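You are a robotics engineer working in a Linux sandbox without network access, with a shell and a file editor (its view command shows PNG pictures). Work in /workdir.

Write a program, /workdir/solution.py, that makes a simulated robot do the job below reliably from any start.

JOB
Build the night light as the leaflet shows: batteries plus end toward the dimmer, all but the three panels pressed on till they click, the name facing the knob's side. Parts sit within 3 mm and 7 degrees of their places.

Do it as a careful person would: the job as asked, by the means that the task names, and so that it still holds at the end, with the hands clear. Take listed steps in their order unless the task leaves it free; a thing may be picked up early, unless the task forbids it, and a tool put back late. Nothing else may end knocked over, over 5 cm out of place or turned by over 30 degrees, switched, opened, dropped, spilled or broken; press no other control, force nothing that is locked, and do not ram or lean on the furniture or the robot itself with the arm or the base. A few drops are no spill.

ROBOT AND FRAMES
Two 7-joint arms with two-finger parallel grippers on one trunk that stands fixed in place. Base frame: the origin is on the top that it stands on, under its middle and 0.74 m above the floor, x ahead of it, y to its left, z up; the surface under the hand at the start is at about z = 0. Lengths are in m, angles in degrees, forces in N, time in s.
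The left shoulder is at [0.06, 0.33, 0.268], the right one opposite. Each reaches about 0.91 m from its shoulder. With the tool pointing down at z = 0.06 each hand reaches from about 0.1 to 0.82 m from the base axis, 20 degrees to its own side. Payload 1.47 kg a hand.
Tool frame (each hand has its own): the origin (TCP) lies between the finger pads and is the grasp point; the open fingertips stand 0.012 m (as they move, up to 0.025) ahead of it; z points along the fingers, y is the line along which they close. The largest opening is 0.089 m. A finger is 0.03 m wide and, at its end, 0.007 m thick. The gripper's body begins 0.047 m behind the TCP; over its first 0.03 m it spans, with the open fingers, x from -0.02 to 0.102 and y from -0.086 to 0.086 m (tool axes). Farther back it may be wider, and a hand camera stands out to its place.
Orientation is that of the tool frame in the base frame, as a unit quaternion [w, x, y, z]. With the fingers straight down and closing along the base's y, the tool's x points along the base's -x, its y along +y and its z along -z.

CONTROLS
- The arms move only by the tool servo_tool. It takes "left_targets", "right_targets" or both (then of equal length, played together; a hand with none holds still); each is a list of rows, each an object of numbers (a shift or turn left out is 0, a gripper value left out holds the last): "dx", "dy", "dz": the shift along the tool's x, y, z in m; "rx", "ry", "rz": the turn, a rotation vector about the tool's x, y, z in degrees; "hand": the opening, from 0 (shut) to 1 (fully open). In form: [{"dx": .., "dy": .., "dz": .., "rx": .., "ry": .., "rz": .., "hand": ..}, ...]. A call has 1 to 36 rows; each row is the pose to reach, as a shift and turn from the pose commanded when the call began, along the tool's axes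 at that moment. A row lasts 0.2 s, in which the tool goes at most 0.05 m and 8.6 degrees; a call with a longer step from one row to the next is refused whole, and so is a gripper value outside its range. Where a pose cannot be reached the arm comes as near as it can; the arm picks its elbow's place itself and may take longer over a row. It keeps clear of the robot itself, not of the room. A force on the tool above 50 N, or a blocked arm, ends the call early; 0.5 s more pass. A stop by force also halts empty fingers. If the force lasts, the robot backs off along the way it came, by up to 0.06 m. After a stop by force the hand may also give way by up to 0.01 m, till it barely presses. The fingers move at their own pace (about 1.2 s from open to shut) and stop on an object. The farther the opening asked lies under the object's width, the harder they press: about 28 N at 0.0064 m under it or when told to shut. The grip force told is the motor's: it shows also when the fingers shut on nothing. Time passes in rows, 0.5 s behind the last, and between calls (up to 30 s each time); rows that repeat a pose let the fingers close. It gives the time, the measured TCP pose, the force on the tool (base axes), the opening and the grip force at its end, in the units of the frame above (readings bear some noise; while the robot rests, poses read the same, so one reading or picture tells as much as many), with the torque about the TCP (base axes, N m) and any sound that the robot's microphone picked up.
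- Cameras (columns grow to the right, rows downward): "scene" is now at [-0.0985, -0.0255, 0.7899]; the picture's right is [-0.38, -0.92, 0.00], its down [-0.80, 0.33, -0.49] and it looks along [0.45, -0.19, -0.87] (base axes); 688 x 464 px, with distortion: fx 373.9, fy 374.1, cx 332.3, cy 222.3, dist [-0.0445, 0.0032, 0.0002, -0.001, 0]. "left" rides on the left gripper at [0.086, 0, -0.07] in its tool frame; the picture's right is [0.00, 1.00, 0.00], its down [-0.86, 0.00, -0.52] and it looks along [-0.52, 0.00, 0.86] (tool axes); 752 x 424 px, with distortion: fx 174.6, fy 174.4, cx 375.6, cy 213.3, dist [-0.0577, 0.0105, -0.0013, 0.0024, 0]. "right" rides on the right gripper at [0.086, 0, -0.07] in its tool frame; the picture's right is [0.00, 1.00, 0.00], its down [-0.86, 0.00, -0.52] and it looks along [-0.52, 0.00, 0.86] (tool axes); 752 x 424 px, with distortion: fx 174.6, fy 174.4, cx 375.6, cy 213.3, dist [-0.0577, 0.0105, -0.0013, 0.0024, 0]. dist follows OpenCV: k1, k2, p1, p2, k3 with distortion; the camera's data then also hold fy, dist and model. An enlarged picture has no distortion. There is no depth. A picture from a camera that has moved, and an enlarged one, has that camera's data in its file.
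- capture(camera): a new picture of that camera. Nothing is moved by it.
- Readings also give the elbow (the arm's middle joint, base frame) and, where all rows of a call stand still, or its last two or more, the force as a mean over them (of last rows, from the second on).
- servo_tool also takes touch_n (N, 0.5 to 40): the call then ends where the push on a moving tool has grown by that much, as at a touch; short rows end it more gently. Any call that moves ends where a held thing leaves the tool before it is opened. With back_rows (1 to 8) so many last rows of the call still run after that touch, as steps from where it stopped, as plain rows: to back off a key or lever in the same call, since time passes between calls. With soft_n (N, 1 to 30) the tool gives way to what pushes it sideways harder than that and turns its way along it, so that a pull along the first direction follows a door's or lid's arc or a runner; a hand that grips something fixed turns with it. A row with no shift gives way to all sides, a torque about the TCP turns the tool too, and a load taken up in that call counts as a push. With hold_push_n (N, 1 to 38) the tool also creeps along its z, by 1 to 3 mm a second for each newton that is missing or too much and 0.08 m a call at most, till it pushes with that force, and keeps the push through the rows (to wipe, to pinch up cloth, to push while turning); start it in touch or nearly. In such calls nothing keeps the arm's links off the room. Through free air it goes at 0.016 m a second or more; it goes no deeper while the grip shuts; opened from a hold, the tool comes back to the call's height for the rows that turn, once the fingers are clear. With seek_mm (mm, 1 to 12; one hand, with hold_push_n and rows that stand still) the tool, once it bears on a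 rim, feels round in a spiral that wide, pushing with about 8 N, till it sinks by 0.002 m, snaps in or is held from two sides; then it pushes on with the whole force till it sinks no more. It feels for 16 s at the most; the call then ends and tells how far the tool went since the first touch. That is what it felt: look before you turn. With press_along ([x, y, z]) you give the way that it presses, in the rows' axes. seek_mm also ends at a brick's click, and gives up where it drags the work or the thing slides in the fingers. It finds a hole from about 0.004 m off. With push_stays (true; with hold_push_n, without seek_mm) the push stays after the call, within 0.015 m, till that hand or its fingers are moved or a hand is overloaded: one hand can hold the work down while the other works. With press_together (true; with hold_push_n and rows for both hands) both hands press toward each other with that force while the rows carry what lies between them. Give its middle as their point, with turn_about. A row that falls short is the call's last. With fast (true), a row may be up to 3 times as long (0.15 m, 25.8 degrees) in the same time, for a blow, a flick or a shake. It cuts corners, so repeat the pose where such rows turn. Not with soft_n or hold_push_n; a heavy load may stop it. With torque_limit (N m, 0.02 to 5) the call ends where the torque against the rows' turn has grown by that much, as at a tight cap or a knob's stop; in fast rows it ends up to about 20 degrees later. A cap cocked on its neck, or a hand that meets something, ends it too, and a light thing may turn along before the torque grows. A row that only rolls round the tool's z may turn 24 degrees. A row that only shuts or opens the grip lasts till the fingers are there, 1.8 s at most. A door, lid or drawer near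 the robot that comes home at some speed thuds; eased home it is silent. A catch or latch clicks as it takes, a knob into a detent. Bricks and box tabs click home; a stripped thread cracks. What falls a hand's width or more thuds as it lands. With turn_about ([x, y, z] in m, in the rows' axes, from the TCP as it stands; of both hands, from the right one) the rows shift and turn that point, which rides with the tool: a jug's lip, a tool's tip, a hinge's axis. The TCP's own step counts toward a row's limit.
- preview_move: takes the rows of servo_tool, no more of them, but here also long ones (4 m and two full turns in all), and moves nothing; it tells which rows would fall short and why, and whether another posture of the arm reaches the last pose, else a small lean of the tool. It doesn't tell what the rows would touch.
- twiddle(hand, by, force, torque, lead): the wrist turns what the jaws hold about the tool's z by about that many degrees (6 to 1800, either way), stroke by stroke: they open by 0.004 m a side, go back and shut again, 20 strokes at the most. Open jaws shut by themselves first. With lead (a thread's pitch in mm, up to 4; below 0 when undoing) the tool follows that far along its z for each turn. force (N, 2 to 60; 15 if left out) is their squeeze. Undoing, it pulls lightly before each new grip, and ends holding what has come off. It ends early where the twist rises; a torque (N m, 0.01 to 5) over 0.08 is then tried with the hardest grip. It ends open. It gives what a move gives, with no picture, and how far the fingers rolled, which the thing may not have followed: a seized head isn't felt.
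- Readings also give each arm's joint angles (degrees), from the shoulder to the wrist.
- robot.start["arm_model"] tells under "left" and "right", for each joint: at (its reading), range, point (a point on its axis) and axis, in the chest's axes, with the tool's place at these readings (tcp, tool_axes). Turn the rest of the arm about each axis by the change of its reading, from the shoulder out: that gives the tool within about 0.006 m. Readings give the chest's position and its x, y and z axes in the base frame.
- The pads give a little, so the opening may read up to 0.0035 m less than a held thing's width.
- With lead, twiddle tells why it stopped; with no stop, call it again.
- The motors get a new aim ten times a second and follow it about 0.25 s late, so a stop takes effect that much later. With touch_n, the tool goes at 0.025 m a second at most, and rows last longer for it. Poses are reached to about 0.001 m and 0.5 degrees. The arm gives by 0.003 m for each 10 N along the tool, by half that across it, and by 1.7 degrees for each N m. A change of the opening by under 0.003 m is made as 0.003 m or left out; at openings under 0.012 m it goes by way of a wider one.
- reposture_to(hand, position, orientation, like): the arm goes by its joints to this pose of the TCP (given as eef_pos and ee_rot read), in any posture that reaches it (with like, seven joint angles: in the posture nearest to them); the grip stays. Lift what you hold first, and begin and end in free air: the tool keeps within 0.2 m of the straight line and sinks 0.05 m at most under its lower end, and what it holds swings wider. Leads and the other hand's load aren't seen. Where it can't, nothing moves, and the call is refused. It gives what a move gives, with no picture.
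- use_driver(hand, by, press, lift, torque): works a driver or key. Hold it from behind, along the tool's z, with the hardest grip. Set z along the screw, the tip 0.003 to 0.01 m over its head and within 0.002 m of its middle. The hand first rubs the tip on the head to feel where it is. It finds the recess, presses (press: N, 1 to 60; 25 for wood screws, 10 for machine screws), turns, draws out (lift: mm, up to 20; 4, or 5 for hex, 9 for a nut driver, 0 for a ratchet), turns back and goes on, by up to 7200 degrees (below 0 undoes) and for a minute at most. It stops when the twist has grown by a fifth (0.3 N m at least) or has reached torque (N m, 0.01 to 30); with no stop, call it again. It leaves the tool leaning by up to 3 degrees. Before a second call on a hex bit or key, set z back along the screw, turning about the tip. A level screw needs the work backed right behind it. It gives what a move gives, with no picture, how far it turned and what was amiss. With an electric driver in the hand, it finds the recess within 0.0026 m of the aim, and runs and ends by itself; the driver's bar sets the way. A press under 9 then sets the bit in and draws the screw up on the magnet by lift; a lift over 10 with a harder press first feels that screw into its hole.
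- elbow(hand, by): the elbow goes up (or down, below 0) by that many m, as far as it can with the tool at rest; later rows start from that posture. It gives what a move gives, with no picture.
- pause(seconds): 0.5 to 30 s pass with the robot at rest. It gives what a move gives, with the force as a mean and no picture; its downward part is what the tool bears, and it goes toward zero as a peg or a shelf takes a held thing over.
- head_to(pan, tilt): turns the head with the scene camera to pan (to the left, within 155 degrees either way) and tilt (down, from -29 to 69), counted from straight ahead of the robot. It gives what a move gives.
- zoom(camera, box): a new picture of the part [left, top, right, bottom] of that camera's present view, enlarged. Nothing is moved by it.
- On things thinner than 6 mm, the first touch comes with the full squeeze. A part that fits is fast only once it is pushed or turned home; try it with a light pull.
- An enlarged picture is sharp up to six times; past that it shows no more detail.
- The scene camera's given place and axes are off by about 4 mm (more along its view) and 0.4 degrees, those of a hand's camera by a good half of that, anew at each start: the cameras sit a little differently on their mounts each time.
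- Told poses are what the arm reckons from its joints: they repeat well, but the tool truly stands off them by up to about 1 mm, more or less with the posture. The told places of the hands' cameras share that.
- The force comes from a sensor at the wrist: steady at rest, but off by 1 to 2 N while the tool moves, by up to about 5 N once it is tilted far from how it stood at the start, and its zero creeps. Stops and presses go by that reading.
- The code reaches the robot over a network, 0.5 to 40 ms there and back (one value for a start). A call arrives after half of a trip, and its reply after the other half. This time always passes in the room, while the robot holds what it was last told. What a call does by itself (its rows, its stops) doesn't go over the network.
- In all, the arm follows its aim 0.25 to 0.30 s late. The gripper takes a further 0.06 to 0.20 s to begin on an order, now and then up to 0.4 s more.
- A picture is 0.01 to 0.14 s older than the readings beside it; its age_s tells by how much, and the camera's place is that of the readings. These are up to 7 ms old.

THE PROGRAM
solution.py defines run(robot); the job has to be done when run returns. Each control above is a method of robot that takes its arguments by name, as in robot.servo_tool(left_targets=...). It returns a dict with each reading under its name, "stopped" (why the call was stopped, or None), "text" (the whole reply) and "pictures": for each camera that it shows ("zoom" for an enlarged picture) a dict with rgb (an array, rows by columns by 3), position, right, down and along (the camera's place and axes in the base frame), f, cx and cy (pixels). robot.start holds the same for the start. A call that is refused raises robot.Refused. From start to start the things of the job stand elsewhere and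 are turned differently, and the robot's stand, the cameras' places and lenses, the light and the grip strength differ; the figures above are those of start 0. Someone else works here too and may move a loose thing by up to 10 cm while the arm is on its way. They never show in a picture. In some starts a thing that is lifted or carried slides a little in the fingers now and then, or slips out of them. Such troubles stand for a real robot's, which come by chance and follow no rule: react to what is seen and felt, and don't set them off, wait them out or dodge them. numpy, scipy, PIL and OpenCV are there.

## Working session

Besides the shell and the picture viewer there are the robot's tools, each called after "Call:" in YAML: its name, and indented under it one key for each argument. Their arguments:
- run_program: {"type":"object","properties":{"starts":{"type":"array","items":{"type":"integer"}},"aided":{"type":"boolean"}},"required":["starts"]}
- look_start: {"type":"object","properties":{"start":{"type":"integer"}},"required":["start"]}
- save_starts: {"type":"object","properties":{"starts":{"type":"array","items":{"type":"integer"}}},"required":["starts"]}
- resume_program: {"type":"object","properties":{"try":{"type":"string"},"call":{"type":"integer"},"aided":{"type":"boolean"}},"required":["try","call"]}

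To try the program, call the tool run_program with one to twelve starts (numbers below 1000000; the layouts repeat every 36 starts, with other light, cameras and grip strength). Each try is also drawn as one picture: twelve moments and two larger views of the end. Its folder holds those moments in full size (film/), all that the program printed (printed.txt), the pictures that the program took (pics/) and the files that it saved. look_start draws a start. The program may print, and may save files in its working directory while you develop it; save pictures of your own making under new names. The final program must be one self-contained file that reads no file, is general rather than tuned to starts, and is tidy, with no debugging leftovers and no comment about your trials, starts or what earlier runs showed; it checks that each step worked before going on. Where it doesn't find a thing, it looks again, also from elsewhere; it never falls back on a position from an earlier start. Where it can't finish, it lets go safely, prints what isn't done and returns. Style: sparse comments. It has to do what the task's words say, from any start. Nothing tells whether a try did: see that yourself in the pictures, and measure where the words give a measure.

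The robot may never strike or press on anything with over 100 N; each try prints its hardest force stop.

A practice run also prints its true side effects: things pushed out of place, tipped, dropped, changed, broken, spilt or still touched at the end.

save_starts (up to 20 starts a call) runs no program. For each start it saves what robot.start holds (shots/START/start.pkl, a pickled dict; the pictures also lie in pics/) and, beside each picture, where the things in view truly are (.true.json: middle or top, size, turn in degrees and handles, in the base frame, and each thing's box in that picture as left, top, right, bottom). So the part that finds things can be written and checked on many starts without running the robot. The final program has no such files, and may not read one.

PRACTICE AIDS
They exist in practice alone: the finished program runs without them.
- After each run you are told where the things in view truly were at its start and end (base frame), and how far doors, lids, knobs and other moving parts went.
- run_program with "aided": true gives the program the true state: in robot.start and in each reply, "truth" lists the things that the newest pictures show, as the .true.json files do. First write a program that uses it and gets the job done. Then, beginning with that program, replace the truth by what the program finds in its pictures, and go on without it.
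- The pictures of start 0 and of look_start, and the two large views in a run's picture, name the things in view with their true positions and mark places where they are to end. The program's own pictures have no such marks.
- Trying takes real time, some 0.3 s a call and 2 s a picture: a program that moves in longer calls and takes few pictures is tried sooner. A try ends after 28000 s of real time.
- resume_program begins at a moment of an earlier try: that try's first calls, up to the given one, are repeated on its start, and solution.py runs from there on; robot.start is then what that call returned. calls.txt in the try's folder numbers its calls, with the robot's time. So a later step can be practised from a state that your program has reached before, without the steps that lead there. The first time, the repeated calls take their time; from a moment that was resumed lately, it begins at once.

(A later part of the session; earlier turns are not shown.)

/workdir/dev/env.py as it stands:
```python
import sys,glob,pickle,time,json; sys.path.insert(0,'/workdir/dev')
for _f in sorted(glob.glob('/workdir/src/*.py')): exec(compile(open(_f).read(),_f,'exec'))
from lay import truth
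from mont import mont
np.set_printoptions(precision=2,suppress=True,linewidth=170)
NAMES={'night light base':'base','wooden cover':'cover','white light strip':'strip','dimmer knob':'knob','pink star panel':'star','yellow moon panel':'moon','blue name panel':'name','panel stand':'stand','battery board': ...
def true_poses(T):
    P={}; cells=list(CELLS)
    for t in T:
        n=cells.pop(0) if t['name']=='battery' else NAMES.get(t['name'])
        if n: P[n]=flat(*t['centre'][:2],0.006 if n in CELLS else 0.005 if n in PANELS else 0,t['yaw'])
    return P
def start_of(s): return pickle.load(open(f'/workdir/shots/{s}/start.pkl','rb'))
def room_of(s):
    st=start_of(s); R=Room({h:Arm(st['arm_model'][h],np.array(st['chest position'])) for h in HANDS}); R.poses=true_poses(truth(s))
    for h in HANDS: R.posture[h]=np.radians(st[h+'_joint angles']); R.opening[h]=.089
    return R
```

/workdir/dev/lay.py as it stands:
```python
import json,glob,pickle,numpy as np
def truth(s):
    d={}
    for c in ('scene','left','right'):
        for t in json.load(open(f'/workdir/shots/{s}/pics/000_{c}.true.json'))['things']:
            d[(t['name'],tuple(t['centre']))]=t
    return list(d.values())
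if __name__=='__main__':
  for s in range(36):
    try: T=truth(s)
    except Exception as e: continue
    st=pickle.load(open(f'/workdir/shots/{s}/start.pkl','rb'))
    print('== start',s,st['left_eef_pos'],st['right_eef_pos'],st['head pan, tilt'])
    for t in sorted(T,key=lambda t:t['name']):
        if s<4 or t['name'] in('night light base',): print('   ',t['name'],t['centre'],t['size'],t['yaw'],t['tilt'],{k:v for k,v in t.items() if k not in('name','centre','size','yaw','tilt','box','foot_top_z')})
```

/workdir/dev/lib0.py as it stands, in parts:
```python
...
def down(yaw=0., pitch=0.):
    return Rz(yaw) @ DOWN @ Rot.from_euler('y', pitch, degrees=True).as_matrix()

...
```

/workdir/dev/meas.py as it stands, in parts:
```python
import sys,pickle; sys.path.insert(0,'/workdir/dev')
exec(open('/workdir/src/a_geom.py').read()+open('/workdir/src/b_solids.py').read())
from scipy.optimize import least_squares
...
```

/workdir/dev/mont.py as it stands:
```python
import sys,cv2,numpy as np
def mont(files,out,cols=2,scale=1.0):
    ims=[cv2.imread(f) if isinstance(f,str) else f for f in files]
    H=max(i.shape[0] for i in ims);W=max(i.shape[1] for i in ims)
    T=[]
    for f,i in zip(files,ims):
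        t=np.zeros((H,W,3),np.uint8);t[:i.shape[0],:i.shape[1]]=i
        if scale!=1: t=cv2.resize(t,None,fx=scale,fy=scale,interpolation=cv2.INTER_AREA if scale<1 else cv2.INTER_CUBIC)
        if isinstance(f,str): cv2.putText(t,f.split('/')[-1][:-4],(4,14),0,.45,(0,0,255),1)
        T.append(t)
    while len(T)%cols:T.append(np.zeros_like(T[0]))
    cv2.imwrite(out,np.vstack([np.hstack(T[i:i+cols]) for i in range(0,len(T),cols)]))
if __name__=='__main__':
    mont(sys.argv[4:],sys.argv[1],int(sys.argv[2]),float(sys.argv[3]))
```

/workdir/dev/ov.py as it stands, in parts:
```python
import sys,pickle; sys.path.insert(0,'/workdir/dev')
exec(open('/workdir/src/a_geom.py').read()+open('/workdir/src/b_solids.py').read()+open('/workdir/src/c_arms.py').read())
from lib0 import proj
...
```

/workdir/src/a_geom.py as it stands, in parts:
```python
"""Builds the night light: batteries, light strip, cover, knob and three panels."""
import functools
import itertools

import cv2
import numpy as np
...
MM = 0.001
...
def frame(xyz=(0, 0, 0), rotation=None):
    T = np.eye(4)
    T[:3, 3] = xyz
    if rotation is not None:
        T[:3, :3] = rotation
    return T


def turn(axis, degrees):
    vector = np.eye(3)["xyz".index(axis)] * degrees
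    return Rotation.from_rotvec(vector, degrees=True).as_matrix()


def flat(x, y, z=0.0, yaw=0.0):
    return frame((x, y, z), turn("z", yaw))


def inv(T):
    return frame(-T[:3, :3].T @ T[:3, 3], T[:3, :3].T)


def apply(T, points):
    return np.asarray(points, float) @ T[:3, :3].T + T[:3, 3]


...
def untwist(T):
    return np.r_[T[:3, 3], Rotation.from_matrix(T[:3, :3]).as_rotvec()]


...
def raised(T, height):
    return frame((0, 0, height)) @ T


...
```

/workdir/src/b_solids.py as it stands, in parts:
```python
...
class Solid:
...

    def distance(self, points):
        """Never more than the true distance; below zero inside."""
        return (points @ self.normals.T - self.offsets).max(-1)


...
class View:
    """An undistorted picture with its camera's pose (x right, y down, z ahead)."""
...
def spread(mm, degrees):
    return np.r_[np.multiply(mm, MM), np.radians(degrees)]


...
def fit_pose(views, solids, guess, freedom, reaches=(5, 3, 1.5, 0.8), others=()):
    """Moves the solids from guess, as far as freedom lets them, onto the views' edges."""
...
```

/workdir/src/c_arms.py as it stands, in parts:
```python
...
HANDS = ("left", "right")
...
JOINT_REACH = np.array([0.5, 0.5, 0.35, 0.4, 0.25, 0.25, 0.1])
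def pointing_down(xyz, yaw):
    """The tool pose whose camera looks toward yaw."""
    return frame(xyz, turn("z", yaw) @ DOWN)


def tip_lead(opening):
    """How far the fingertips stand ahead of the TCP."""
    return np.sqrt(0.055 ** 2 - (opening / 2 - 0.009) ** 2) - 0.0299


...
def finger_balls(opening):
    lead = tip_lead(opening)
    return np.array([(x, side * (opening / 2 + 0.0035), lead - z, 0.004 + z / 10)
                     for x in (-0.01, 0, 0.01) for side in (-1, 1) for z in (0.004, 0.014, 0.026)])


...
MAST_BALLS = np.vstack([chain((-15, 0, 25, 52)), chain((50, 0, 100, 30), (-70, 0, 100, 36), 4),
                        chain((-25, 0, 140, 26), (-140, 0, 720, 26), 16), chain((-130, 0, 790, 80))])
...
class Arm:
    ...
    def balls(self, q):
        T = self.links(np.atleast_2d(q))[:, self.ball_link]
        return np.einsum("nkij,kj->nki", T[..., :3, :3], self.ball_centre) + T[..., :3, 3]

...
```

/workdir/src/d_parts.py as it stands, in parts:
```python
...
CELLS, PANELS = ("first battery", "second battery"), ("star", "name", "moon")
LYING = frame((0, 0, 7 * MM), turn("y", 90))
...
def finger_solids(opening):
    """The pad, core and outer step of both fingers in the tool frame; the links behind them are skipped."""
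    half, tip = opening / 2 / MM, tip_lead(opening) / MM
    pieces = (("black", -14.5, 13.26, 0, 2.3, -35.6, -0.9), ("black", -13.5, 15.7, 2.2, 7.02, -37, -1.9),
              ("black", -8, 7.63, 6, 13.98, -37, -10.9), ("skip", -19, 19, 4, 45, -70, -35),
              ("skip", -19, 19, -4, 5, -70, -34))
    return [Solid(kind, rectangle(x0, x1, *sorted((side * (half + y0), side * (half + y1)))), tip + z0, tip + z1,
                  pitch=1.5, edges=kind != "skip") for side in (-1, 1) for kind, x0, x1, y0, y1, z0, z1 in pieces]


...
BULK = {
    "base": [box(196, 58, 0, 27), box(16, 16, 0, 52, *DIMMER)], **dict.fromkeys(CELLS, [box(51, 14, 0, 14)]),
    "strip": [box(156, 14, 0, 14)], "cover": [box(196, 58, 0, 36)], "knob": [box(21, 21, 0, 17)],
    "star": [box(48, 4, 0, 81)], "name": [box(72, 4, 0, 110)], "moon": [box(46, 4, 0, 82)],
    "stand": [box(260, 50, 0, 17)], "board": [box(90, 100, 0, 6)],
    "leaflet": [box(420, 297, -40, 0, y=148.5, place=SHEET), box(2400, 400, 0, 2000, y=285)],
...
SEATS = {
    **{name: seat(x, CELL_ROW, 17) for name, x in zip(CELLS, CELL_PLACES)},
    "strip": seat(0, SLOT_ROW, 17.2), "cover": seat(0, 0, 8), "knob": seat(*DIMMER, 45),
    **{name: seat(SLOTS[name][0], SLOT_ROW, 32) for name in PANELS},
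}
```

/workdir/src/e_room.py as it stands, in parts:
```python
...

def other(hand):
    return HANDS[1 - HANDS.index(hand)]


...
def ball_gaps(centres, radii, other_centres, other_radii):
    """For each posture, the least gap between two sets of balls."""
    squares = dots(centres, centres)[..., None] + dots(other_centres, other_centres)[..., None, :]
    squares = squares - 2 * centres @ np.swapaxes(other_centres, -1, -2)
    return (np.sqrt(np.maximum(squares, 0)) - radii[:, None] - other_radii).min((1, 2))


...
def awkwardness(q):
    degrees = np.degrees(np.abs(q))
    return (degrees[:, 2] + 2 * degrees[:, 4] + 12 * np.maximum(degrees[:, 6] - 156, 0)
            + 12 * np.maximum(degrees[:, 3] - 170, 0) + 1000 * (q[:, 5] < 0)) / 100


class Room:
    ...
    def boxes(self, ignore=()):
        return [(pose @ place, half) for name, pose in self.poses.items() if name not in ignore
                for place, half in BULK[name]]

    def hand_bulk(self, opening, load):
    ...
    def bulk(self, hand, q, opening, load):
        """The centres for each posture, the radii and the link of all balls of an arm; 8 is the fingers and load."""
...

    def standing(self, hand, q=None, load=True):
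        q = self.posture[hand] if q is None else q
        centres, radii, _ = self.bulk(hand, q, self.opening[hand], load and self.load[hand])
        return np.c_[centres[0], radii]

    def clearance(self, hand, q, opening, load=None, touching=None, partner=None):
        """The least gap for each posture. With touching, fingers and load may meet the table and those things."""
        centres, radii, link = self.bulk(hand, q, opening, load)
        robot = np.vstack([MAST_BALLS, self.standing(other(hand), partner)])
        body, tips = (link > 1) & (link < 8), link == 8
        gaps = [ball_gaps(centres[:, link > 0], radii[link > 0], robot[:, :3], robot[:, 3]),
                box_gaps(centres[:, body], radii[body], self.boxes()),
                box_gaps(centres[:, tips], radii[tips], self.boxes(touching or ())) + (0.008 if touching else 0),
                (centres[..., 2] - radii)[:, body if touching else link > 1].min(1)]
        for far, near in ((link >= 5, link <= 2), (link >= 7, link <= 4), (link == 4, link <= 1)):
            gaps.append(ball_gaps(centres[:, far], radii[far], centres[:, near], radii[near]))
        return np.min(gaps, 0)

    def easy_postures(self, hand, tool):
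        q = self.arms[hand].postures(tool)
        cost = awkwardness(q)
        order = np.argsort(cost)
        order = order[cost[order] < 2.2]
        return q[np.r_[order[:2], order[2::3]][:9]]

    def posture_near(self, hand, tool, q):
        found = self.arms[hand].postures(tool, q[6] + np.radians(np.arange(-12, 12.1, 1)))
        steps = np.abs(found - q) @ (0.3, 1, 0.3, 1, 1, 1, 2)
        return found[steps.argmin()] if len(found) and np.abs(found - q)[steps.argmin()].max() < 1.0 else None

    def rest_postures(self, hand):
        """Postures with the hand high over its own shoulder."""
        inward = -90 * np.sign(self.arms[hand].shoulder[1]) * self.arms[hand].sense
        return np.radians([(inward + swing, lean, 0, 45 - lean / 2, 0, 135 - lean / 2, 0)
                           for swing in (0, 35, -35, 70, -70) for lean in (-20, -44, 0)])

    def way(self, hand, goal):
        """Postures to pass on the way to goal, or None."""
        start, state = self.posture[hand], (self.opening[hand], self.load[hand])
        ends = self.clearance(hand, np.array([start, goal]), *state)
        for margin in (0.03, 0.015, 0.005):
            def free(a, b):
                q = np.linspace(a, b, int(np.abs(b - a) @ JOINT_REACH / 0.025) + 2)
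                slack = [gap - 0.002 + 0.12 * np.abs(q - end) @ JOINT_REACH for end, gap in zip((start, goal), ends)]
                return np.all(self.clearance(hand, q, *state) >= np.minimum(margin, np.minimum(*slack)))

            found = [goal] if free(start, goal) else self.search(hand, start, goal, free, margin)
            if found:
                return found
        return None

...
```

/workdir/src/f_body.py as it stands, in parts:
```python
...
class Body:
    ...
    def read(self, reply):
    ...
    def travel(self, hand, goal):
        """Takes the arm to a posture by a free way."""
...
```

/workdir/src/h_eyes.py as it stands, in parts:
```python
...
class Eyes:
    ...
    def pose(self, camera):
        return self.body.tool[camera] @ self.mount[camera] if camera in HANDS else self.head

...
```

View /workdir/pics/m.png

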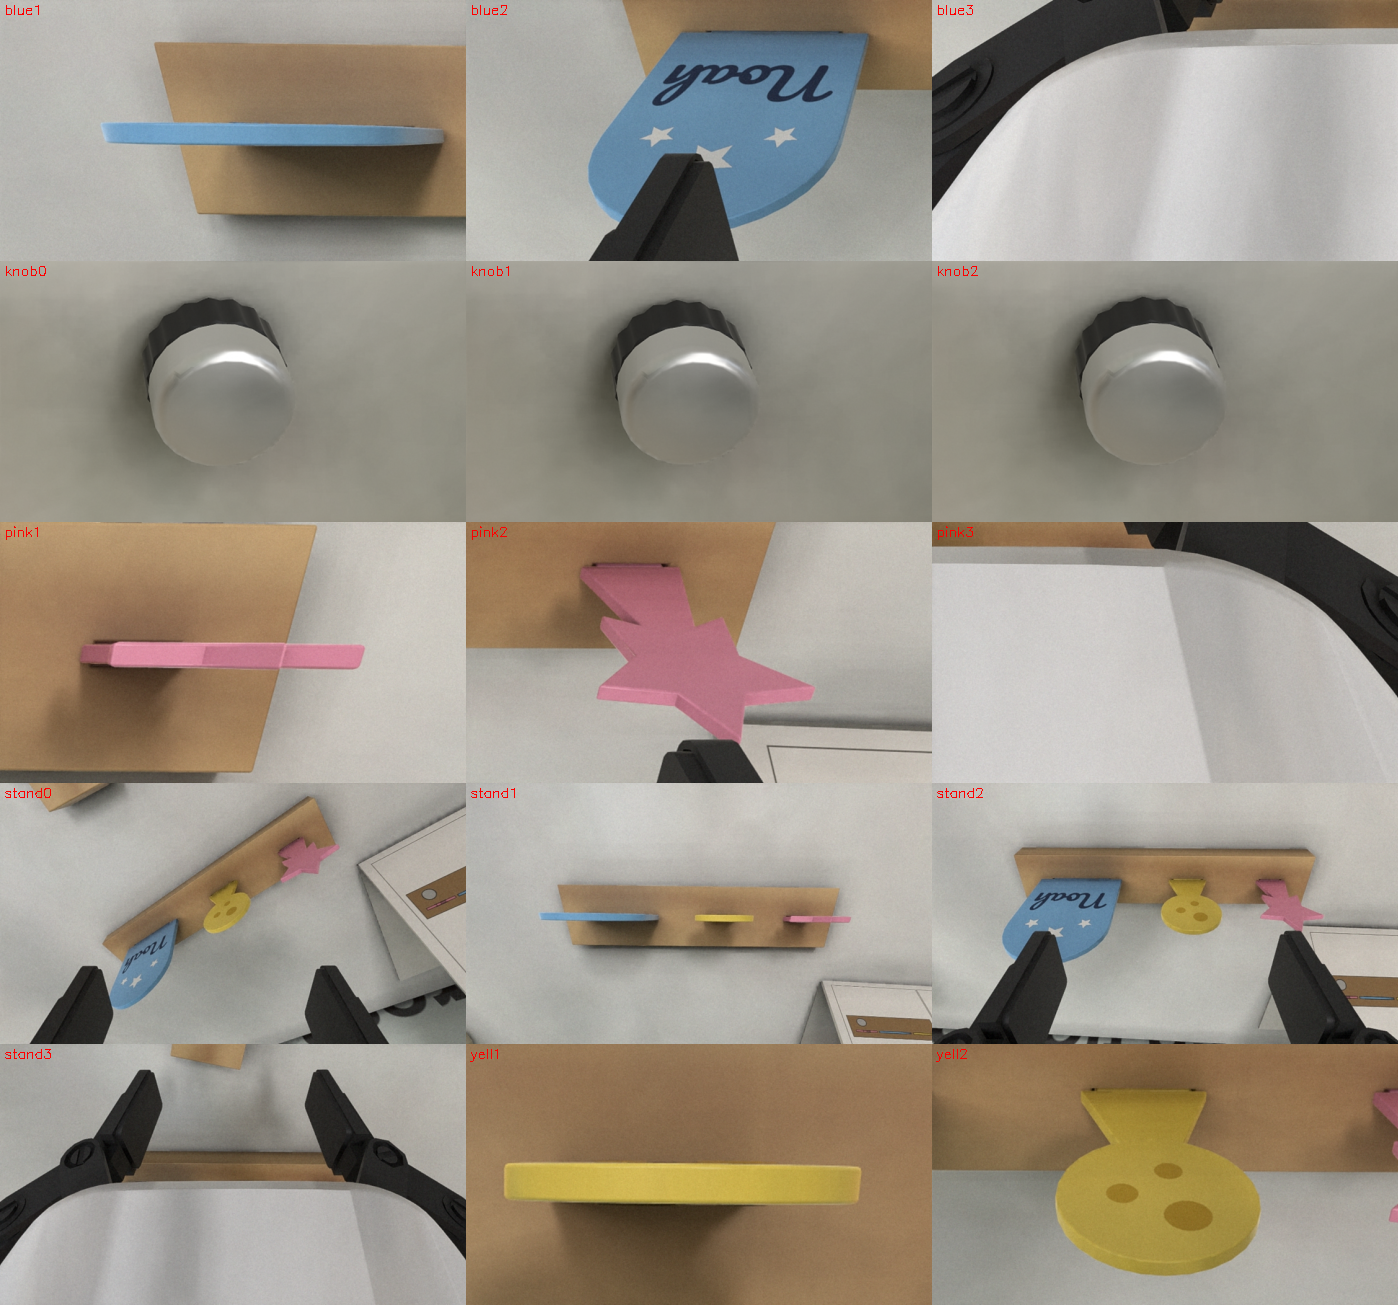

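```bash
cd /workdir && python3 - <<'EOF'
p='src/b_solids.py'; s=open(p).read()
s=s.replace('''    def distance(self, points):
        """Never more than the true distance; below zero inside."""
        return (points @ self.normals.T - self.offsets).max(-1)
''','''    def moved(self, pose):
        solid, spin = copy.copy(self), pose[:3, :3].T
        solid.corners, solid.normals = apply(pose, self.corners), self.normals @ spin
        solid.offsets = self.offsets + solid.normals @ pose[:3, 3]
        solid.samples = (self.samples.reshape(-1, 4, 3) @ spin).reshape(-1, 12) + np.r_[pose[:3, 3], np.zeros(9)]
        return solid
''')
open(p,'w').write(s)
p='src/a_geom.py'; s=open(p).read()
s=s.replace("import functools\n","import copy\nimport functools\n").replace("import itertools\n","import itertools\nfrom collections import namedtuple\n")
s+='''

def lean_of(T):
    """Degrees between the z axis and the vertical, up or down."""
    return float(np.degrees(np.arccos(min(abs(T[2, 2]), 1.0))))
'''
open(p,'w').write(s)
p='src/c_arms.py'; s=open(p).read()
s=s.replace('''    lead = tip_lead(opening)
    return np.array([(x, side * (opening / 2 + 0.0035), lead - z, 0.004 + z / 10)
                     for x in (-0.01, 0, 0.01) for side in (-1, 1) for z in (0.004, 0.014, 0.026)])
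''','''    half, tip = opening / 2 / MM, tip_lead(opening) / MM
    pads = [(x, 3.5, z, 4 + z / 10) for x in (-10, 0, 10) for z in (4, 14, 26)] + [(0, 8, 17, 7), (0, 8, 28, 7)]
    return np.array([(x, side * (half + y), tip - z, radius) for x, y, z, radius in pads for side in (-1, 1)]) * MM
''')
open(p,'w').write(s)
p='src/e_room.py'; s=open(p).read()
s=s.replace('''        return [(pose @ place, half) for name, pose in self.poses.items() if name not in ignore
                for place, half in BULK[name]]
''','''        return [(pose @ place, half) for name, pose in self.poses.items() for place, half in BULK[name][name in ignore:]]
''')
s=s.replace('''    def clearance(self, hand, q, opening, load=None, touching=None, partner=None):
        """The least gap for each posture. With touching, fingers and load may meet the table and those things."""
        centres, radii, link = self.bulk(hand, q, opening, load)
        robot = np.vstack([MAST_BALLS, self.standing(other(hand), partner)])
''','''    def clearance(self, hand, q, opening, load=None, touching=None, alone=False):
        """The least gap for each posture. With touching, the fingers may meet the table and those things."""
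        centres, radii, link = self.bulk(hand, q, opening, load)
        robot = np.vstack([MAST_BALLS, self.standing(other(hand))[:3 if alone else None]])
''')
s=s.replace('''    def standing(self, hand, q=None, load=True):
        q = self.posture[hand] if q is None else q
        centres, radii, _ = self.bulk(hand, q, self.opening[hand], load and self.load[hand])
''','''    def standing(self, hand, load=True):
        centres, radii, _ = self.bulk(hand, self.posture[hand], self.opening[hand], load and self.load[hand])
''')
s=s.replace('''    def way(self, hand, goal):''','''    def rest_for(self, hand, balls):
        """The rest posture that leaves those balls the most room, and that room."""
        q = self.rest_postures(hand)
        centres, radii, _ = self.bulk(hand, q, self.opening[hand], None)
        gaps = np.minimum(ball_gaps(centres, radii, balls[:, :3], balls[:, 3]),
                          self.clearance(hand, q, self.opening[hand], alone=True))
        best = np.argmax(np.minimum(gaps, 0.04) - 0.002 * np.abs(q - self.posture[hand]) @ JOINT_REACH)
        return q[best], gaps[best]

    def column(self, hand, tool, height, opening, load=None, touching=None):
        """The best way to come straight down to tool from that much higher, or None."""
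        q = self.easy_postures(hand, tool)
        if not len(q):
            return None
        gaps = self.clearance(hand, q, opening, None, touching, alone=True)
        merits = np.minimum(gaps, ENOUGH_ROOM) - 0.004 * awkwardness(q) - 0.0005 * np.abs(q - self.posture[hand]) @ JOINT_REACH
        for i in np.argsort(-merits)[:3]:
            line = [q[i]]
            for share in (0.5, 1.0) if height else ():
                line.append(None if line[-1] is None else self.posture_near(hand, raised(tool, share * height), line[-1]))
            if gaps[i] < LEAST_ROOM or line[-1] is None:
                continue
            centres, radii, _ = self.bulk(hand, np.array(line), opening, load)
            rest, gap = self.rest_for(other(hand), np.c_[np.vstack(centres), np.tile(radii, len(line))])
            gap = min(gap, gaps[i], *self.clearance(hand, np.array(line), opening, None, touching, alone=True),
                      *self.clearance(hand, line[-1], opening, load, alone=True))
            if gap >= LEAST_ROOM:
                return Column(merits[i] - max(min(gaps[i], ENOUGH_ROOM) - gap, 0), hand, line[-1], rest)
        return None

    def way(self, hand, goal):''')
s=s.replace('''def other(hand):''','''LEAST_ROOM, ENOUGH_ROOM, TRAVEL_HEIGHT = 0.004, 0.02, 0.13
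Column = namedtuple("Column", "merit hand posture partner")


def other(hand):''')
open(p,'w').write(s)
EOF
cat > src/i_plans.py <<'EOF'


# ---------------------------------------------------------------- choosing grasps

# In mm: width between the pads, openings to come and to let go with, height of the fingertips on the part,
# and how far over its seat the part at most comes to rest if it went in right.
Handling = namedtuple("Handling", "width entry release tips rests")
HANDLING = {
    **dict.fromkeys(CELLS, Handling(14, 26, 20, 4, 6.8)), "strip": Handling(14, 28, 19, 7.7, 3.4),
    "cover": Handling(58, 76, 70, 18, 2.9), "knob": Handling(21, 36, 29, 4, 5.5),
    "star": Handling(4, 20, 14, 51, 3), "name": Handling(4, 20, 14, 78, 3), "moon": Handling(4, 20, 14, 52, 3),
}
Plan = namedtuple("Plan", "merit grasp pick place")


def grasps(name):
    """Tool poses in the part's frame, each with its cost."""
    part = HANDLING[name]
    offsets = {"strip": (0, 25, -25, 50, -50), "cover": (0, 30, -30, 60, -60)}.get(name, (0,))
    tilts = (0,) if name in CELLS else (0, 15, -15, 30, -30)
    rolls = (0, 12, -12, 24, -24) if name in CELLS else (0,)
    yaws = range(0, 360, 30) if name == "knob" else (0, 180)
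    for offset, yaw, tilt, roll in itertools.product(offsets, yaws, tilts, rolls):
        tips = part.tips + (13 * np.sin(np.radians(abs(tilt))) if name in ("strip", "knob") else 0)
        axis = 7 if name in CELLS else tips
        pivot = pointing_down((offset * MM, 0, axis * MM), yaw) @ frame(rotation=turn("y", tilt) @ turn("x", roll))
        cost = (abs(offset) / 15 + abs(tilt) / (2 if name == "strip" else 5) + abs(roll) / 4) * MM
        yield cost, pivot @ frame((0, 0, (axis - tips) * MM - tip_lead(part.width * MM)))


def twins(name, pose):
    """The poses in which a part looks and works the same."""
    if name in CELLS:
        return [pose @ LYING @ flat(0, 0, 0, roll) @ inv(LYING) for roll in range(-24, 25, 12)]
    return [pose @ flat(0, 0, 0, yaw) for yaw in range(0, 360, {"knob": 30, "strip": 180}.get(name, 360))]


def level_jaws(name, tool):
    return name not in CELLS or abs(tool[2, 1]) < 0.1


def climb(pose):
    """How far a part has to be raised from there to travel."""
    return max(TRAVEL_HEIGHT - pose[2, 3], 0.04)


def best_of(options):
    return max(filter(None, options), key=lambda option: option[0], default=None)


class Planner:
    def __init__(self, room):
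        self.room, self.built = room, ["base"]

    def seat(self, name):
        return self.room.poses["base"] @ SEATS[name]

    def to_pick(self, name, pose, hand, grasp):
        touching = [name, *(["board"] if name in CELLS else ["stand"] if name in PANELS else [])]
        known, self.room.poses = self.room.poses, {n: p for n, p in self.room.poses.items() if n != name}
        column = self.room.column(hand, pose @ grasp, climb(pose), HANDLING[name].entry * MM, (name, inv(grasp)), touching)
        self.room.poses = known
        return column

    def to_put(self, name, pose, hand, grasp):
        """The best column for putting the part there, and which of its twin poses goes with it."""
        options = []
        for twin in twins(name, pose):
            if level_jaws(name, twin @ grasp):
                column = self.room.column(hand, twin @ grasp, climb(pose), HANDLING[name].release * MM,
                                          (name, inv(grasp)), self.built + [name])
                options.append(column and (column.merit, column, inv(pose) @ twin))
        return best_of(options)

    def to_carry(self, name, start, goal):
        best = None
        for cost, grasp in sorted(grasps(name), key=lambda option: option[0]):
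            if best and best.merit > ENOUGH_ROOM - 0.003 - cost:
                break
            for hand in HANDS:
                pick = self.to_pick(name, start, hand, grasp)
                put = pick and (not best or pick.merit - cost > best.merit) and self.to_put(name, goal, hand, grasp)
                best = best_of([best, put and Plan(min(pick.merit, put[0]) - cost, grasp, pick, put)])
        return best

    def to_press(self, name, offset=0.0):
        """The best column for pressing on the part's top with the shut fingertips, and the tool's pose on the part."""
        top, best = 2 * BULK[name][0][1][2], None
        round_part = name in ("knob", "cover")
        for roll in (0, 12, -12, 24, -24):
            if best and best[0] > ENOUGH_ROOM - 0.003 - abs(roll) / 3 * MM:
                break
            for yaw, hand in itertools.product(range(0, 360, 30 if round_part else 180), HANDS):
                edge = pointing_down((offset, 0, top), yaw) @ frame(rotation=turn("x", roll))
                grasp = edge @ frame((0, -0.006 * np.sign(roll), -tip_lead(0)))
                column = self.room.column(hand, self.seat(name) @ grasp, climb(self.seat(name)) - top, 0.0,
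                                          touching=self.built + [name])
                best = best_of([best, column and (column.merit - abs(roll) / 3 * MM, column, grasp)])
        return best
EOF
cat > dev/feas2.py <<'EOF'
from env import *
for s in (map(int,sys.argv[1:]) if sys.argv[1:] else range(36)):
    R=room_of(s); t0=time.time(); line=f'{s:2d} '; P=Planner(R)
    for h in HANDS: R.posture[h]=R.rest_postures(h)[0]
    for n in [*CELLS,'strip','cover','knob','star','moon','name']:
        p=P.to_carry(n,R.poses[n],P.seat(n))
        if p: line+=f'{n[:2]}:{p.pick.hand[0]}{p.merit*1e3:.0f}'+(f'/t{lean_of(p.grasp):.0f}' if lean_of(p.grasp)>1 else '')
        else:
            a=[h[0] for h in HANDS if any(P.to_pick(n,R.poses[n],h,g) for c,g in grasps(n))]; b=[h[0] for h in HANDS if any(P.to_put(n,P.seat(n),h,g) for c,g in grasps(n))]
            line+=f'{n[:2]}:!!{"".join(a)}>{"".join(b)}'
        R.poses[n]=P.seat(n)
        if n not in PANELS:
            p=P.to_press(n); line+=',!!P' if not p else f',P{p[1].hand[0]}{p[0]*1e3:.0f}/{lean_of(p[2]):.0f}' if p[0]<.012 else ''
        P.built.append(n); line+=' '
    print(line,f'{time.time()-t0:.1f}s',flush=True)
EOF
cd dev && python3 feas2.py
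```

```text
 0 fi:l18 se:l18 st:l19 co:r13 kn:l13 st:r16 mo:r19 na:r15  7.6s
 1 fi:l19 se:l19 st:l19 co:r2/t30 kn:l10/t15 st:r15 mo:r19 na:r16  2.3s
 2 fi:l18 se:l19 st:l17 co:l18 kn:l13 st:r17 mo:r10/t15 na:r13  9.2s
 3 fi:r4/t24 se:r19 st:l12 co:l19 kn:r13 st:r19 mo:r19 na:r16  5.7s
 4 fi:l19 se:r19 st:r19 co:l15 kn:l13 st:r18 mo:r18 na:r16  3.9s
 5 fi:r19 se:r19 st:l19 co:l17 kn:r13 st:l19 mo:l19 na:r14  2.9s
 6 fi:r19 se:l19 st:l19 co:l16/t15 kn:l13 st:r19 mo:r18 na:r15  9.3s
 7 fi:l5/t12 se:l19 st:l18 co:r6/t15 kn:l13 st:l19 mo:r18 na:r15  6.8s
 8 fi:r19 se:l19 st:l19 co:l19 kn:l13 st:l19 mo:r19 na:r16  9.2s
 9 fi:l19 se:l19 st:r19 co:l19 kn:l13 st:l19 mo:r19 na:r16  7.0s
10 fi:l19 se:l19 st:l19 co:!!r>lr kn:l10/t15 st:l12/t30 mo:r16 na:r12/t15  8.7s
11 fi:r19 se:l18 st:l19 co:r13 kn:l13 st:r19 mo:r19 na:r16  5.2s
12 fi:l18 se:l15 st:l19 co:r12/t15 kn:l9/t15,Pl10/12 st:l13/t15 mo:r18 na:r13/t15  6.1s
13 fi:l15 se:l19 st:l19 co:r16 kn:l10/t15 st:l19 mo:r19 na:l16  1.9s
14 fi:r18 se:r10 st:r19 co:l17 kn:l13 st:r19 mo:r19 na:r16  9.2s
15 fi:r19 se:l19 st:r19 co:l19 kn:l13 st:r19 mo:r18 na:r16  9.1s
16 fi:l19 se:r19 st:r19 co:l15 kn:r13 st:r19 mo:l19 na:r16  5.6s
17 fi:r19 se:r18 st:l17 co:r11/t15 kn:l13 st:l19 mo:r19 na:r16  5.6s
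18 fi:r19 se:r19 st:r19 co:l17 kn:l13 st:l19 mo:r19 na:r16  9.5s
19 fi:r19 se:r19 st:l10 co:r19 kn:r13 st:r19 mo:r19 na:r16  6.4s
20 fi:l19 se:r19 st:l19 co:r14/t15 kn:l13 st:r19 mo:r18 na:r16  11.0s
21 fi:r19 se:r19 st:r18 co:l13/t15 kn:l13 st:r15 mo:r19 na:r16  8.6s
22 fi:r19 se:r19 st:r19 co:r10/t30 kn:r13 st:l19 mo:l19 na:r16  7.0s
23 fi:r15/t12 se:r17 st:r15 co:r16 kn:l13 st:l19 mo:r19 na:r15  6.0s
24 fi:r19 se:l19 st:l19 co:r10/t30 kn:l13 st:r18 mo:r17 na:r16  10.8s
25 fi:l16 se:r19 st:l18 co:r19 kn:r13 st:r19 mo:r19 na:r16  8.5s
26 fi:l19 se:l19 st:l15 co:l19 kn:r13 st:l19 mo:l19 na:r16  7.2s
27 fi:r19 se:r19 st:r18 co:l19 kn:r10/t15 st:l19 mo:l19 na:r16  3.0s
28 fi:r19 se:r18 st:l19 co:l19 kn:l13 st:r19 mo:r19 na:r16  7.2s
29 fi:l19 se:r19 st:r19 co:r13/t15 kn:r13 st:r19 mo:r19 na:r16  7.4s
30 fi:r11/t12 se:r19 st:r19 co:l19 kn:r13 st:l17 mo:r17 na:r16  6.8s
31 fi:l19 se:r19 st:r19 co:l18 kn:l13 st:r19 mo:r19 na:r16  9.5s
32 fi:l19 se:r19 st:l19 co:l19 kn:r13 st:l19 mo:l18 na:r13/t15  9.1s
33 fi:r14/t12 se:l16 st:r19 co:l19 kn:l13 st:r19 mo:l19 na:r16  6.1s
34 fi:r19 se:r19 st:r19 co:l19 kn:r13 st:r18 mo:r19 na:r16  7.2s
35 fi:r19 se:r19 st:l19 co:l14 kn:l13 st:r19 mo:r19 na:r16  6.0s
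```

```bash
cd /workdir && sed -i 's/box(16, 16, 0, 52, \*DIMMER)/box(9, 9, 0, 52, *DIMMER)/' src/d_parts.py && sed -i 's/ENOUGH_ROOM - 0.003/ENOUGH_ROOM - 0.005/' src/i_plans.py && cat > dev/t8.py <<'EOF'
from env import *
ims=[]
for s in range(12):
    line=f'{s:2d}'
    for h in HANDS:
        rgb,pose,f,c,tool,op=pickle.load(open(f'/workdir/runs/015_start{s}/fing_{h}.pkl','rb')); v=View(np.float32(rgb),pose,f,c)
        fit=fit_pose([v],finger_solids(op),tool,spread((3,3,3),(.25,.25,.25)),(6,4,2,1,.6)); d=untwist(inv(tool)@fit.pose)
        line+=f' | s{fit.score:.2f} n{fit.count} {d[:3]*1e3} {np.degrees(d[3:])} sd{np.sqrt(np.diag(fit.covariance))[:3]*1e3}'
        if s<6: ims.append(rgb[:,:,::-1])
    print(line)
mont(ims,'/workdir/pics/m.png',4,.45)
EOF
cd dev && python3 t8.py
```

```text
 0 | s0.98 n122 [0.79 2.51 0.55] [ 0.16 -0.02 -0.24] sd[0.07 0.09 0.11] | s0.99 n126 [ 0.47  0.51 -3.08] [ 0.13 -0.02 -0.14] sd[0.07 0.09 0.1 ]
 1 | s0.98 n124 [-0.31 -0.35 -0.76] [-0.03 -0.03  0.17] sd[0.08 0.09 0.11] | s0.98 n123 [-0.57 -0.63  0.89] [ 0.03 -0.02 -0.01] sd[0.08 0.09 0.11]
 2 | s0.99 n123 [ 3.14 -0.31 -1.43] [ 0.1  -0.02  0.04] sd[0.07 0.1  0.11] | s0.92 n116 [ 2.83 -2.16 -2.21] [-0.19 -0.05  0.06] sd[0.08 0.1  0.11]
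 3 | s0.98 n125 [ 3.18  0.49 -4.46] [ 0.03 -0.05  0.01] sd[0.07 0.1  0.1 ] | s0.98 n126 [ 0.02  2.34 -2.62] [-0.34 -0.01  0.29] sd[0.08 0.09 0.1 ]
 4 | s0.99 n125 [-4.05 -0.69  4.31] [0.   0.   0.12] sd[0.08 0.09 0.11] | s0.98 n123 [ 0.32 -2.13  3.85] [-0.21 -0.    0.21] sd[0.08 0.09 0.11]
 5 | s0.99 n125 [ 3.76 -1.59 -4.04] [0.02 0.01 0.02] sd[0.07 0.1  0.1 ] | s0.97 n122 [ 2.23 -2.38 -3.04] [-0.09 -0.06  0.02] sd[0.07 0.1  0.11]
 6 | s0.98 n124 [ 1.7  -0.54 -1.66] [-0.04 -0.03  0.07] sd[0.07 0.09 0.1 ] | s0.98 n124 [-0.88  0.27  3.97] [-0.04 -0.03  0.04] sd[0.08 0.09 0.11]
 7 | s0.98 n124 [ 3.5  -0.94 -3.57] [ 0.11 -0.01 -0.1 ] sd[0.07 0.1  0.11] | s1.00 n128 [-0.58 -1.82 -3.49] [-0.08 -0.02  0.06] sd[0.08 0.09 0.1 ]
 8 | s0.98 n124 [-2.   -0.03 -0.65] [ 0.22 -0.01 -0.17] sd[0.08 0.09 0.11] | s0.98 n121 [ 1.22 -1.34 -0.34] [-0.15  0.01  0.08] sd[0.08 0.09 0.11]
 9 | s0.98 n124 [ 0.33 -0.73 -1.27] [-0.07  0.02  0.13] sd[0.07 0.09 0.11] | s0.98 n125 [ 1.55  1.   -1.67] [-0.09  0.01  0.15] sd[0.07 0.09 0.11]
10 | s0.99 n126 [ 1.3  -2.35 -4.02] [ 0.14 -0.04 -0.15] sd[0.07 0.09 0.1 ] | s0.99 n126 [ 1.8  -0.33 -2.68] [-0.11 -0.02  0.05] sd[0.07 0.09 0.1 ]
11 | s0.99 n123 [ 1.48 -0.36 -0.29] [-0.11  0.06  0.21] sd[0.08 0.09 0.11] | s0.99 n124 [ 2.26  2.34 -1.3 ] [-0.09  0.03  0.  ] sd[0.07 0.09 0.11]
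```

```bash
cd /workdir && grep -n "def " exp/common.py; sed -n '/def press/,/^    def [a-oq-z]/p' exp/common.py | head -60; cat exp/e6.py | head -70; tail -5 runs/013_start27/calls.txt | cut -c1-300; grep -h -i "touch" runs/013_start27/printed.txt | head -3 | cut -c1-300
```

```text
4:def quat(T):
7:    def __init__(s, robot):
12:    def pose(s, h):
14:    def q(s, h): return np.radians(s.last[h + '_joint angles'])
15:    def natural(s, h, T):
17:    def show(s, h, tag=''):
21:    def jump(s, h, T, q=None):
30:    def line(s, h, T, hand=None, step=.03, astep=8., minrows=1, rest=0, tag='', **kw):
39:    def grip(s, h, w, tag='grip'):
41:    def save(s, name, pic, h=None):
45:    def cap(s, cam, name):
47:    def zoom(s, cam, box, name):
49:    def zoom_at(s, h, P, size, name):
53:def at(T, x, y, z, yaw=0):
55:def own_press(x, h, T, z0, top=45):
BASE = flat(.2443, -.0658, 0, 77)
def run(robot):
    x = X(robot)
    x.jump('right', pointing_down((.385, -.236, .2), 270)); x.grip('right', .02)
    x.grip('left', .036)
    knob = flat(.188, .361, 0, 0)
    x.jump('left', at(knob, 0, 0, 150, 120)); print(x.last['left_joint angles'])
    x.line('left', at(knob, 0, 0, 24.9 + 4, 120)); x.zoom_at('left', knob[:3, 3], .1, 'b0'); print(x.last['left_joint angles'])
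    x.grip('left', 0); x.line('left', at(knob, 0, 0, 150, 120))
    x.jump('left', at(BASE, 68, -11, 150, 0)); P = apply(BASE, [.068, -.011, .05])
    x.line('left', at(BASE, 68, -11, 86, 0)); x.zoom_at('left', P, .1, 'b1'); x.zoom_at('right', P, .1, 'b2')
    for z in np.arange(84, 60, -1.5):
        x.line('left', at(BASE, 68, -11, z, 0), rest=1, tag=f'z{z}')
        if abs(x.last['left_ft_force'][2]) > 4: break
    z = x.pose('left')[2, 3]
    x.line('left', at(BASE, 68, -11, z * 1e3, 0)); x.grip('left', .03)
    own_press(x, 'left', at(BASE, 68, -11, 0, 0), z + .013)
    x.zoom_at('left', P, .1, 'b3')
    x.jump('left', pointing_down((.28, .17, .12), 160))
    star = flat(.464, -.131, 0, -84)
    x.jump('right', at(star, 0, 0, 200, 180))
    x.line('right', at(star, 0, 0, 56 + 24.9, 180)); x.zoom_at('right', star[:3, 3] + [0, 0, .05], .15, 'b4')
    x.grip('right', 0); x.line('right', at(star, 0, 0, 200, 180)); x.zoom_at('right', star[:3, 3] + [0, 0, .17], .15, 'b5')
    x.jump('right', at(BASE, 64, 13, 200, 0)); P = apply(BASE, [.064, .013, .05])
    x.line('right', at(BASE, 64, 13, 81 + 27 + 12 + 6, 0)); x.zoom_at('right', P, .15, 'b6'); x.zoom_at('left', P + [0, 0, .02], .18, 'b7')
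    for z in np.arange(123, 100, -2):
        x.line('right', at(BASE, 64, 13, z, 0), rest=1, tag=f'z{z}')
        if abs(x.last['right_ft_force'][2]) > 5: break
    x.zoom_at('right', P, .15, 'b8')
181 211.8 s servo_tool
182 212.7 s servo_tool
183 213.7 s servo_tool
184 214.6 s servo_tool
185 214.6 s zoom
touch t=183.1 l [270.1  -2.1  81.5] F [0.0, -0.3, -0.3] M [0.06, 0.0, 0.01] op 0.0  
```

```bash
cd /workdir && sed -n '55,90p' exp/common.py; grep -rhi "stopp\|touch" runs/0{07,08,09,10,11,12,13}_start27/printed.txt | cut -c1-260 | sort | uniq | head -12; cat runs/013_start27/printed.txt | sed -n '8,40p' | cut -c1-130
```

```text
def own_press(x, h, T, z0, top=45):
    x.line(h, raised(T, z0 + .006)); x.grip(h, 0)
    x.line(h, raised(T, z0 - .008), step=.002, touch_n=3, tag='touch')
    start = x.cmd[h].copy(); side = unit((x.A[h].shoulder - start[:3, 3]) * [1, 1, 0]); off = np.zeros(3)
    for f in np.arange(8, top + 1, 7.):
        F = np.array(x.last[h + '_ft_force'])
        off += (f - F[2]) * .0005 * (.35 * side - [0, 0, 1]) + .00025 * F * [1, 1, 0]
        x.line(h, frame(off) @ start, step=.004, tag=f'push{f} {off * 1e3}')
        if 'heard' in x.last: break
    x.line(h, start, step=.006, tag='unload')
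    x.line(h, raised(start, .06), tag='up60')
 t=11.6 left [162.1 132.8  35.1] F [0.4, 0.1, 0.4] M [-0.03, 0.04, 0.0] op 0.0296 0.1 stopped None [] {}
 t=14.1 left [161.7 133.6 119.6] F [-0.1, 0.3, -0.5] M [-0.05, -0.03, -0.01] op 0.0144 28.0 stopped None [] {}
 t=17.9 left [329.5 250.1 200.2] F [0.1, -0.2, 0.0] M [0.04, 0.0, 0.0] op 0.0888 0.0 stopped None [] {}
 t=19.1 left [ 244.5 -123.4   57.4] F [-0.1, 0.1, -0.3] M [-0.02, -0.02, 0.0] op 0.0144 27.9 stopped None [] {}
 t=29.6 left [ 244.4 -123.2   50.1] F [0.1, -0.9, -1.6] M [-0.05, 0.0, -0.01] op 0.0144 28.2 stopped None [] {}
 t=31.4 left [ 244.2 -123.6   91.3] F [0.0, 0.0, -0.7] M [0.0, -0.01, -0.01] op 0.0204 0.1 stopped None [] {}
 t=34.3 left [ 244.6 -122.    65.4] F [0.2, 0.3, -0.2] M [-0.05, 0.02, -0.01] op 0.0 20.8 stopped None [] {}
 t=35.8 left [ 244.7 -122.4   60.8] F [0.1, 0.4, 0.5] M [-0.02, 0.0, 0.01] op 0.0 22.4 stopped stopped in row 5 (left hand): the force on the tool changed by as much as was asked; the commanded pose now lies on the row's line, as far along as the tool got [] {
 t=47.2 left [ 244.5 -123.4   95.4] F [0.5, 0.1, 0.4] M [-0.01, 0.08, 0.0] op 0.0 21.2 stopped None [] {}
 t=6.8 right [ 385.1 -236.1   85.1] F [0.0, 0.0, 0.2] M [0.0, 0.0, 0.0] op 0.02 0.0 stopped None [] {}
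 t=61.9 l [258.  -62.5  51.8] F [0.5, -1.3, -2.5] M [0.0, -0.03, 0.01] op 0.0144 stopped in row 6 (left hand): the force on the tool changed by as much  ['stopped in row 6 (left hand)']
 t=66.5 l [258.9 -61.   62.2] F [-0.5, -0.1, -0.1] M [0.01, -0.07, 0.0] op 0.0 stopped in row 5 (left hand): the force on the tool changed by as much  ['stopped in row 5 (left hand)']
 t=166.7 l [188.8 361.8 151. ] F [-0.2, -0.1, -0.5] M [0.03, -0.02, 0.0] op 0.0  
 t=170.6 l [270.1  -1.6  85.1] F [-0.4, -0.2, -0.8] M [0.06, -0.04, 0.0] op 0.0  
z84.0 t=171.6 l [270.   -2.   84.2] F [-0.1, 0.0, -0.1] M [0.01, 0.0, 0.0] op 0.0  
z82.5 t=172.6 l [270.   -1.9  82.1] F [-0.5, -0.5, 0.0] M [0.1, -0.06, 0.0] op 0.0  
z81.0 t=173.5 l [270.1  -2.3  81.4] F [-0.8, -0.2, -0.2] M [0.04, -0.11, 0.0] op 0.0  
z79.5 t=174.4 l [270.2  -2.1  79.1] F [-0.1, -0.5, -0.1] M [0.09, -0.01, 0.01] op 0.0  
z78.0 t=175.4 l [270.1  -1.9  78.1] F [0.2, -0.4, -0.3] M [0.07, 0.04, 0.01] op 0.0  
z76.5 t=176.3 l [270.1  -1.9  77.2] F [-0.3, -0.3, 0.0] M [0.06, -0.03, 0.0] op 0.0  
z75.0 t=177.2 l [270.3  -2.2  76.9] F [-1.3, 1.6, 4.8] M [0.09, 0.01, 0.01] op 0.0  
 t=178.0 l [270.3  -2.2  76.9] F [-0.2, -0.1, 0.3] M [0.03, -0.04, 0.01] op 0.0  
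grip t=179.1 l [270.2  -2.2  76.8] F [-0.2, -0.1, -0.1] M [0.03, -0.02, 0.0] op 0.03  
 t=179.9 l [269.8  -1.3  95.3] F [-0.6, 0.0, -0.6] M [0.03, -0.08, 0.01] op 0.03  
grip t=181.2 l [270.   -1.7  95.6] F [-0.1, -0.1, -0.4] M [0.03, 0.0, 0.01] op 0.0  
touch t=183.1 l [270.1  -2.1  81.5] F [0.0, -0.3, -0.3] M [0.06, 0.0, 0.01] op 0.0  
push8.0 [-0.78  1.15 -4.15] t=184.1 l [269.8  -0.7  77.7] F [-0.2, -0.1, -0.5] M [0.04, -0.03, 0.01] op 0.0  
push15.0 [ -2.28   3.42 -11.9 ] t=185.2 l [269.6  -0.4  76.6] F [-2.5, 3.1, 14.4] M [0.11, 0.01, 0.02] op 0.0  
push22.0 [ -3.62   5.32 -15.7 ] t=186.1 l [269.5  -0.3  76.5] F [-1.5, 1.7, 19.1] M [0.09, 0.03, 0.03] op 0.0  
push29.0 [ -4.92   7.21 -20.65] t=187.1 l [269.3  -0.2  76.5] F [-0.4, 3.0, 27.6] M [0.09, -0.03, -0.01] op 0.0  
push36.0 [ -5.81   9.2  -24.85] t=188.0 l [269.3   0.   76.4] F [-3.2, 2.9, 35.2] M [0.15, 0.0, 0.04] op 0.0  
push43.0 [ -7.34  11.07 -28.75] t=189.0 l [269.2   0.1  76.4] F [-1.1, 3.6, 41.7] M [0.07, -0.01, -0.01] op 0.0  
unload t=190.7 l [270.1  -1.7  81.8] F [-0.1, -0.1, -0.6] M [0.04, -0.02, 0.01] op 0.0  
up60 t=191.6 l [270.5  -2.3 142.2] F [0.2, -0.2, -0.3] M [0.04, 0.03, 0.02] op 0.0  
 t=199.4 r [ 463.7 -131.    80.6] F [0.4, 0.2, -0.2] M [-0.03, 0.06, 0.01] op 0.02  
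grip t=200.8 r [ 463.7 -130.9   80.5] F [0.5, 0.3, 0.1] M [-0.05, 0.06, 0.01] op 0.004  
 t=202.1 r [ 463.2 -131.1  200.3] F [0.1, -0.2, -0.1] M [0.04, 0.0, 0.01] op 0.004  
 t=205.2 r [246.   -0.3 125.6] F [0.2, -0.2, 0.2] M [0.02, 0.01, 0.0] op 0.004  
z123 t=206.2 r [245.8  -0.5 123. ] F [0.6, -0.1, 0.1] M [0.0, 0.07, 0.01] op 0.004  
z121 t=207.1 r [246.   -0.6 120.8] F [0.4, 0.3, 0.1] M [-0.06, 0.05, 0.01] op 0.004  
z119 t=208.0 r [245.7  -0.5 119. ] F [0.4, 0.3, 0.5] M [0.0, 0.03, 0.01] op 0.004  
z117 t=209.0 r [246.1  -0.1 118.6] F [0.7, -0.1, 3.5] M [-0.08, 0.08, 0.0] op 0.004  
z115 t=209.9 r [246.4  -0.1 115.3] F [0.8, 0.7, -0.1] M [0.03, -0.01, 0.01] op 0.004  
z113 t=210.9 r [246.3  -0.  112.8] F [0.4, -0.1, -0.1] M [0.05, -0.01, 0.01] op 0.004  
z111 t=211.8 r [246.4  -0.3 110.9] F [0.4, 1.2, 0.4] M [0.16, 0.07, 0.0] op 0.004  
```

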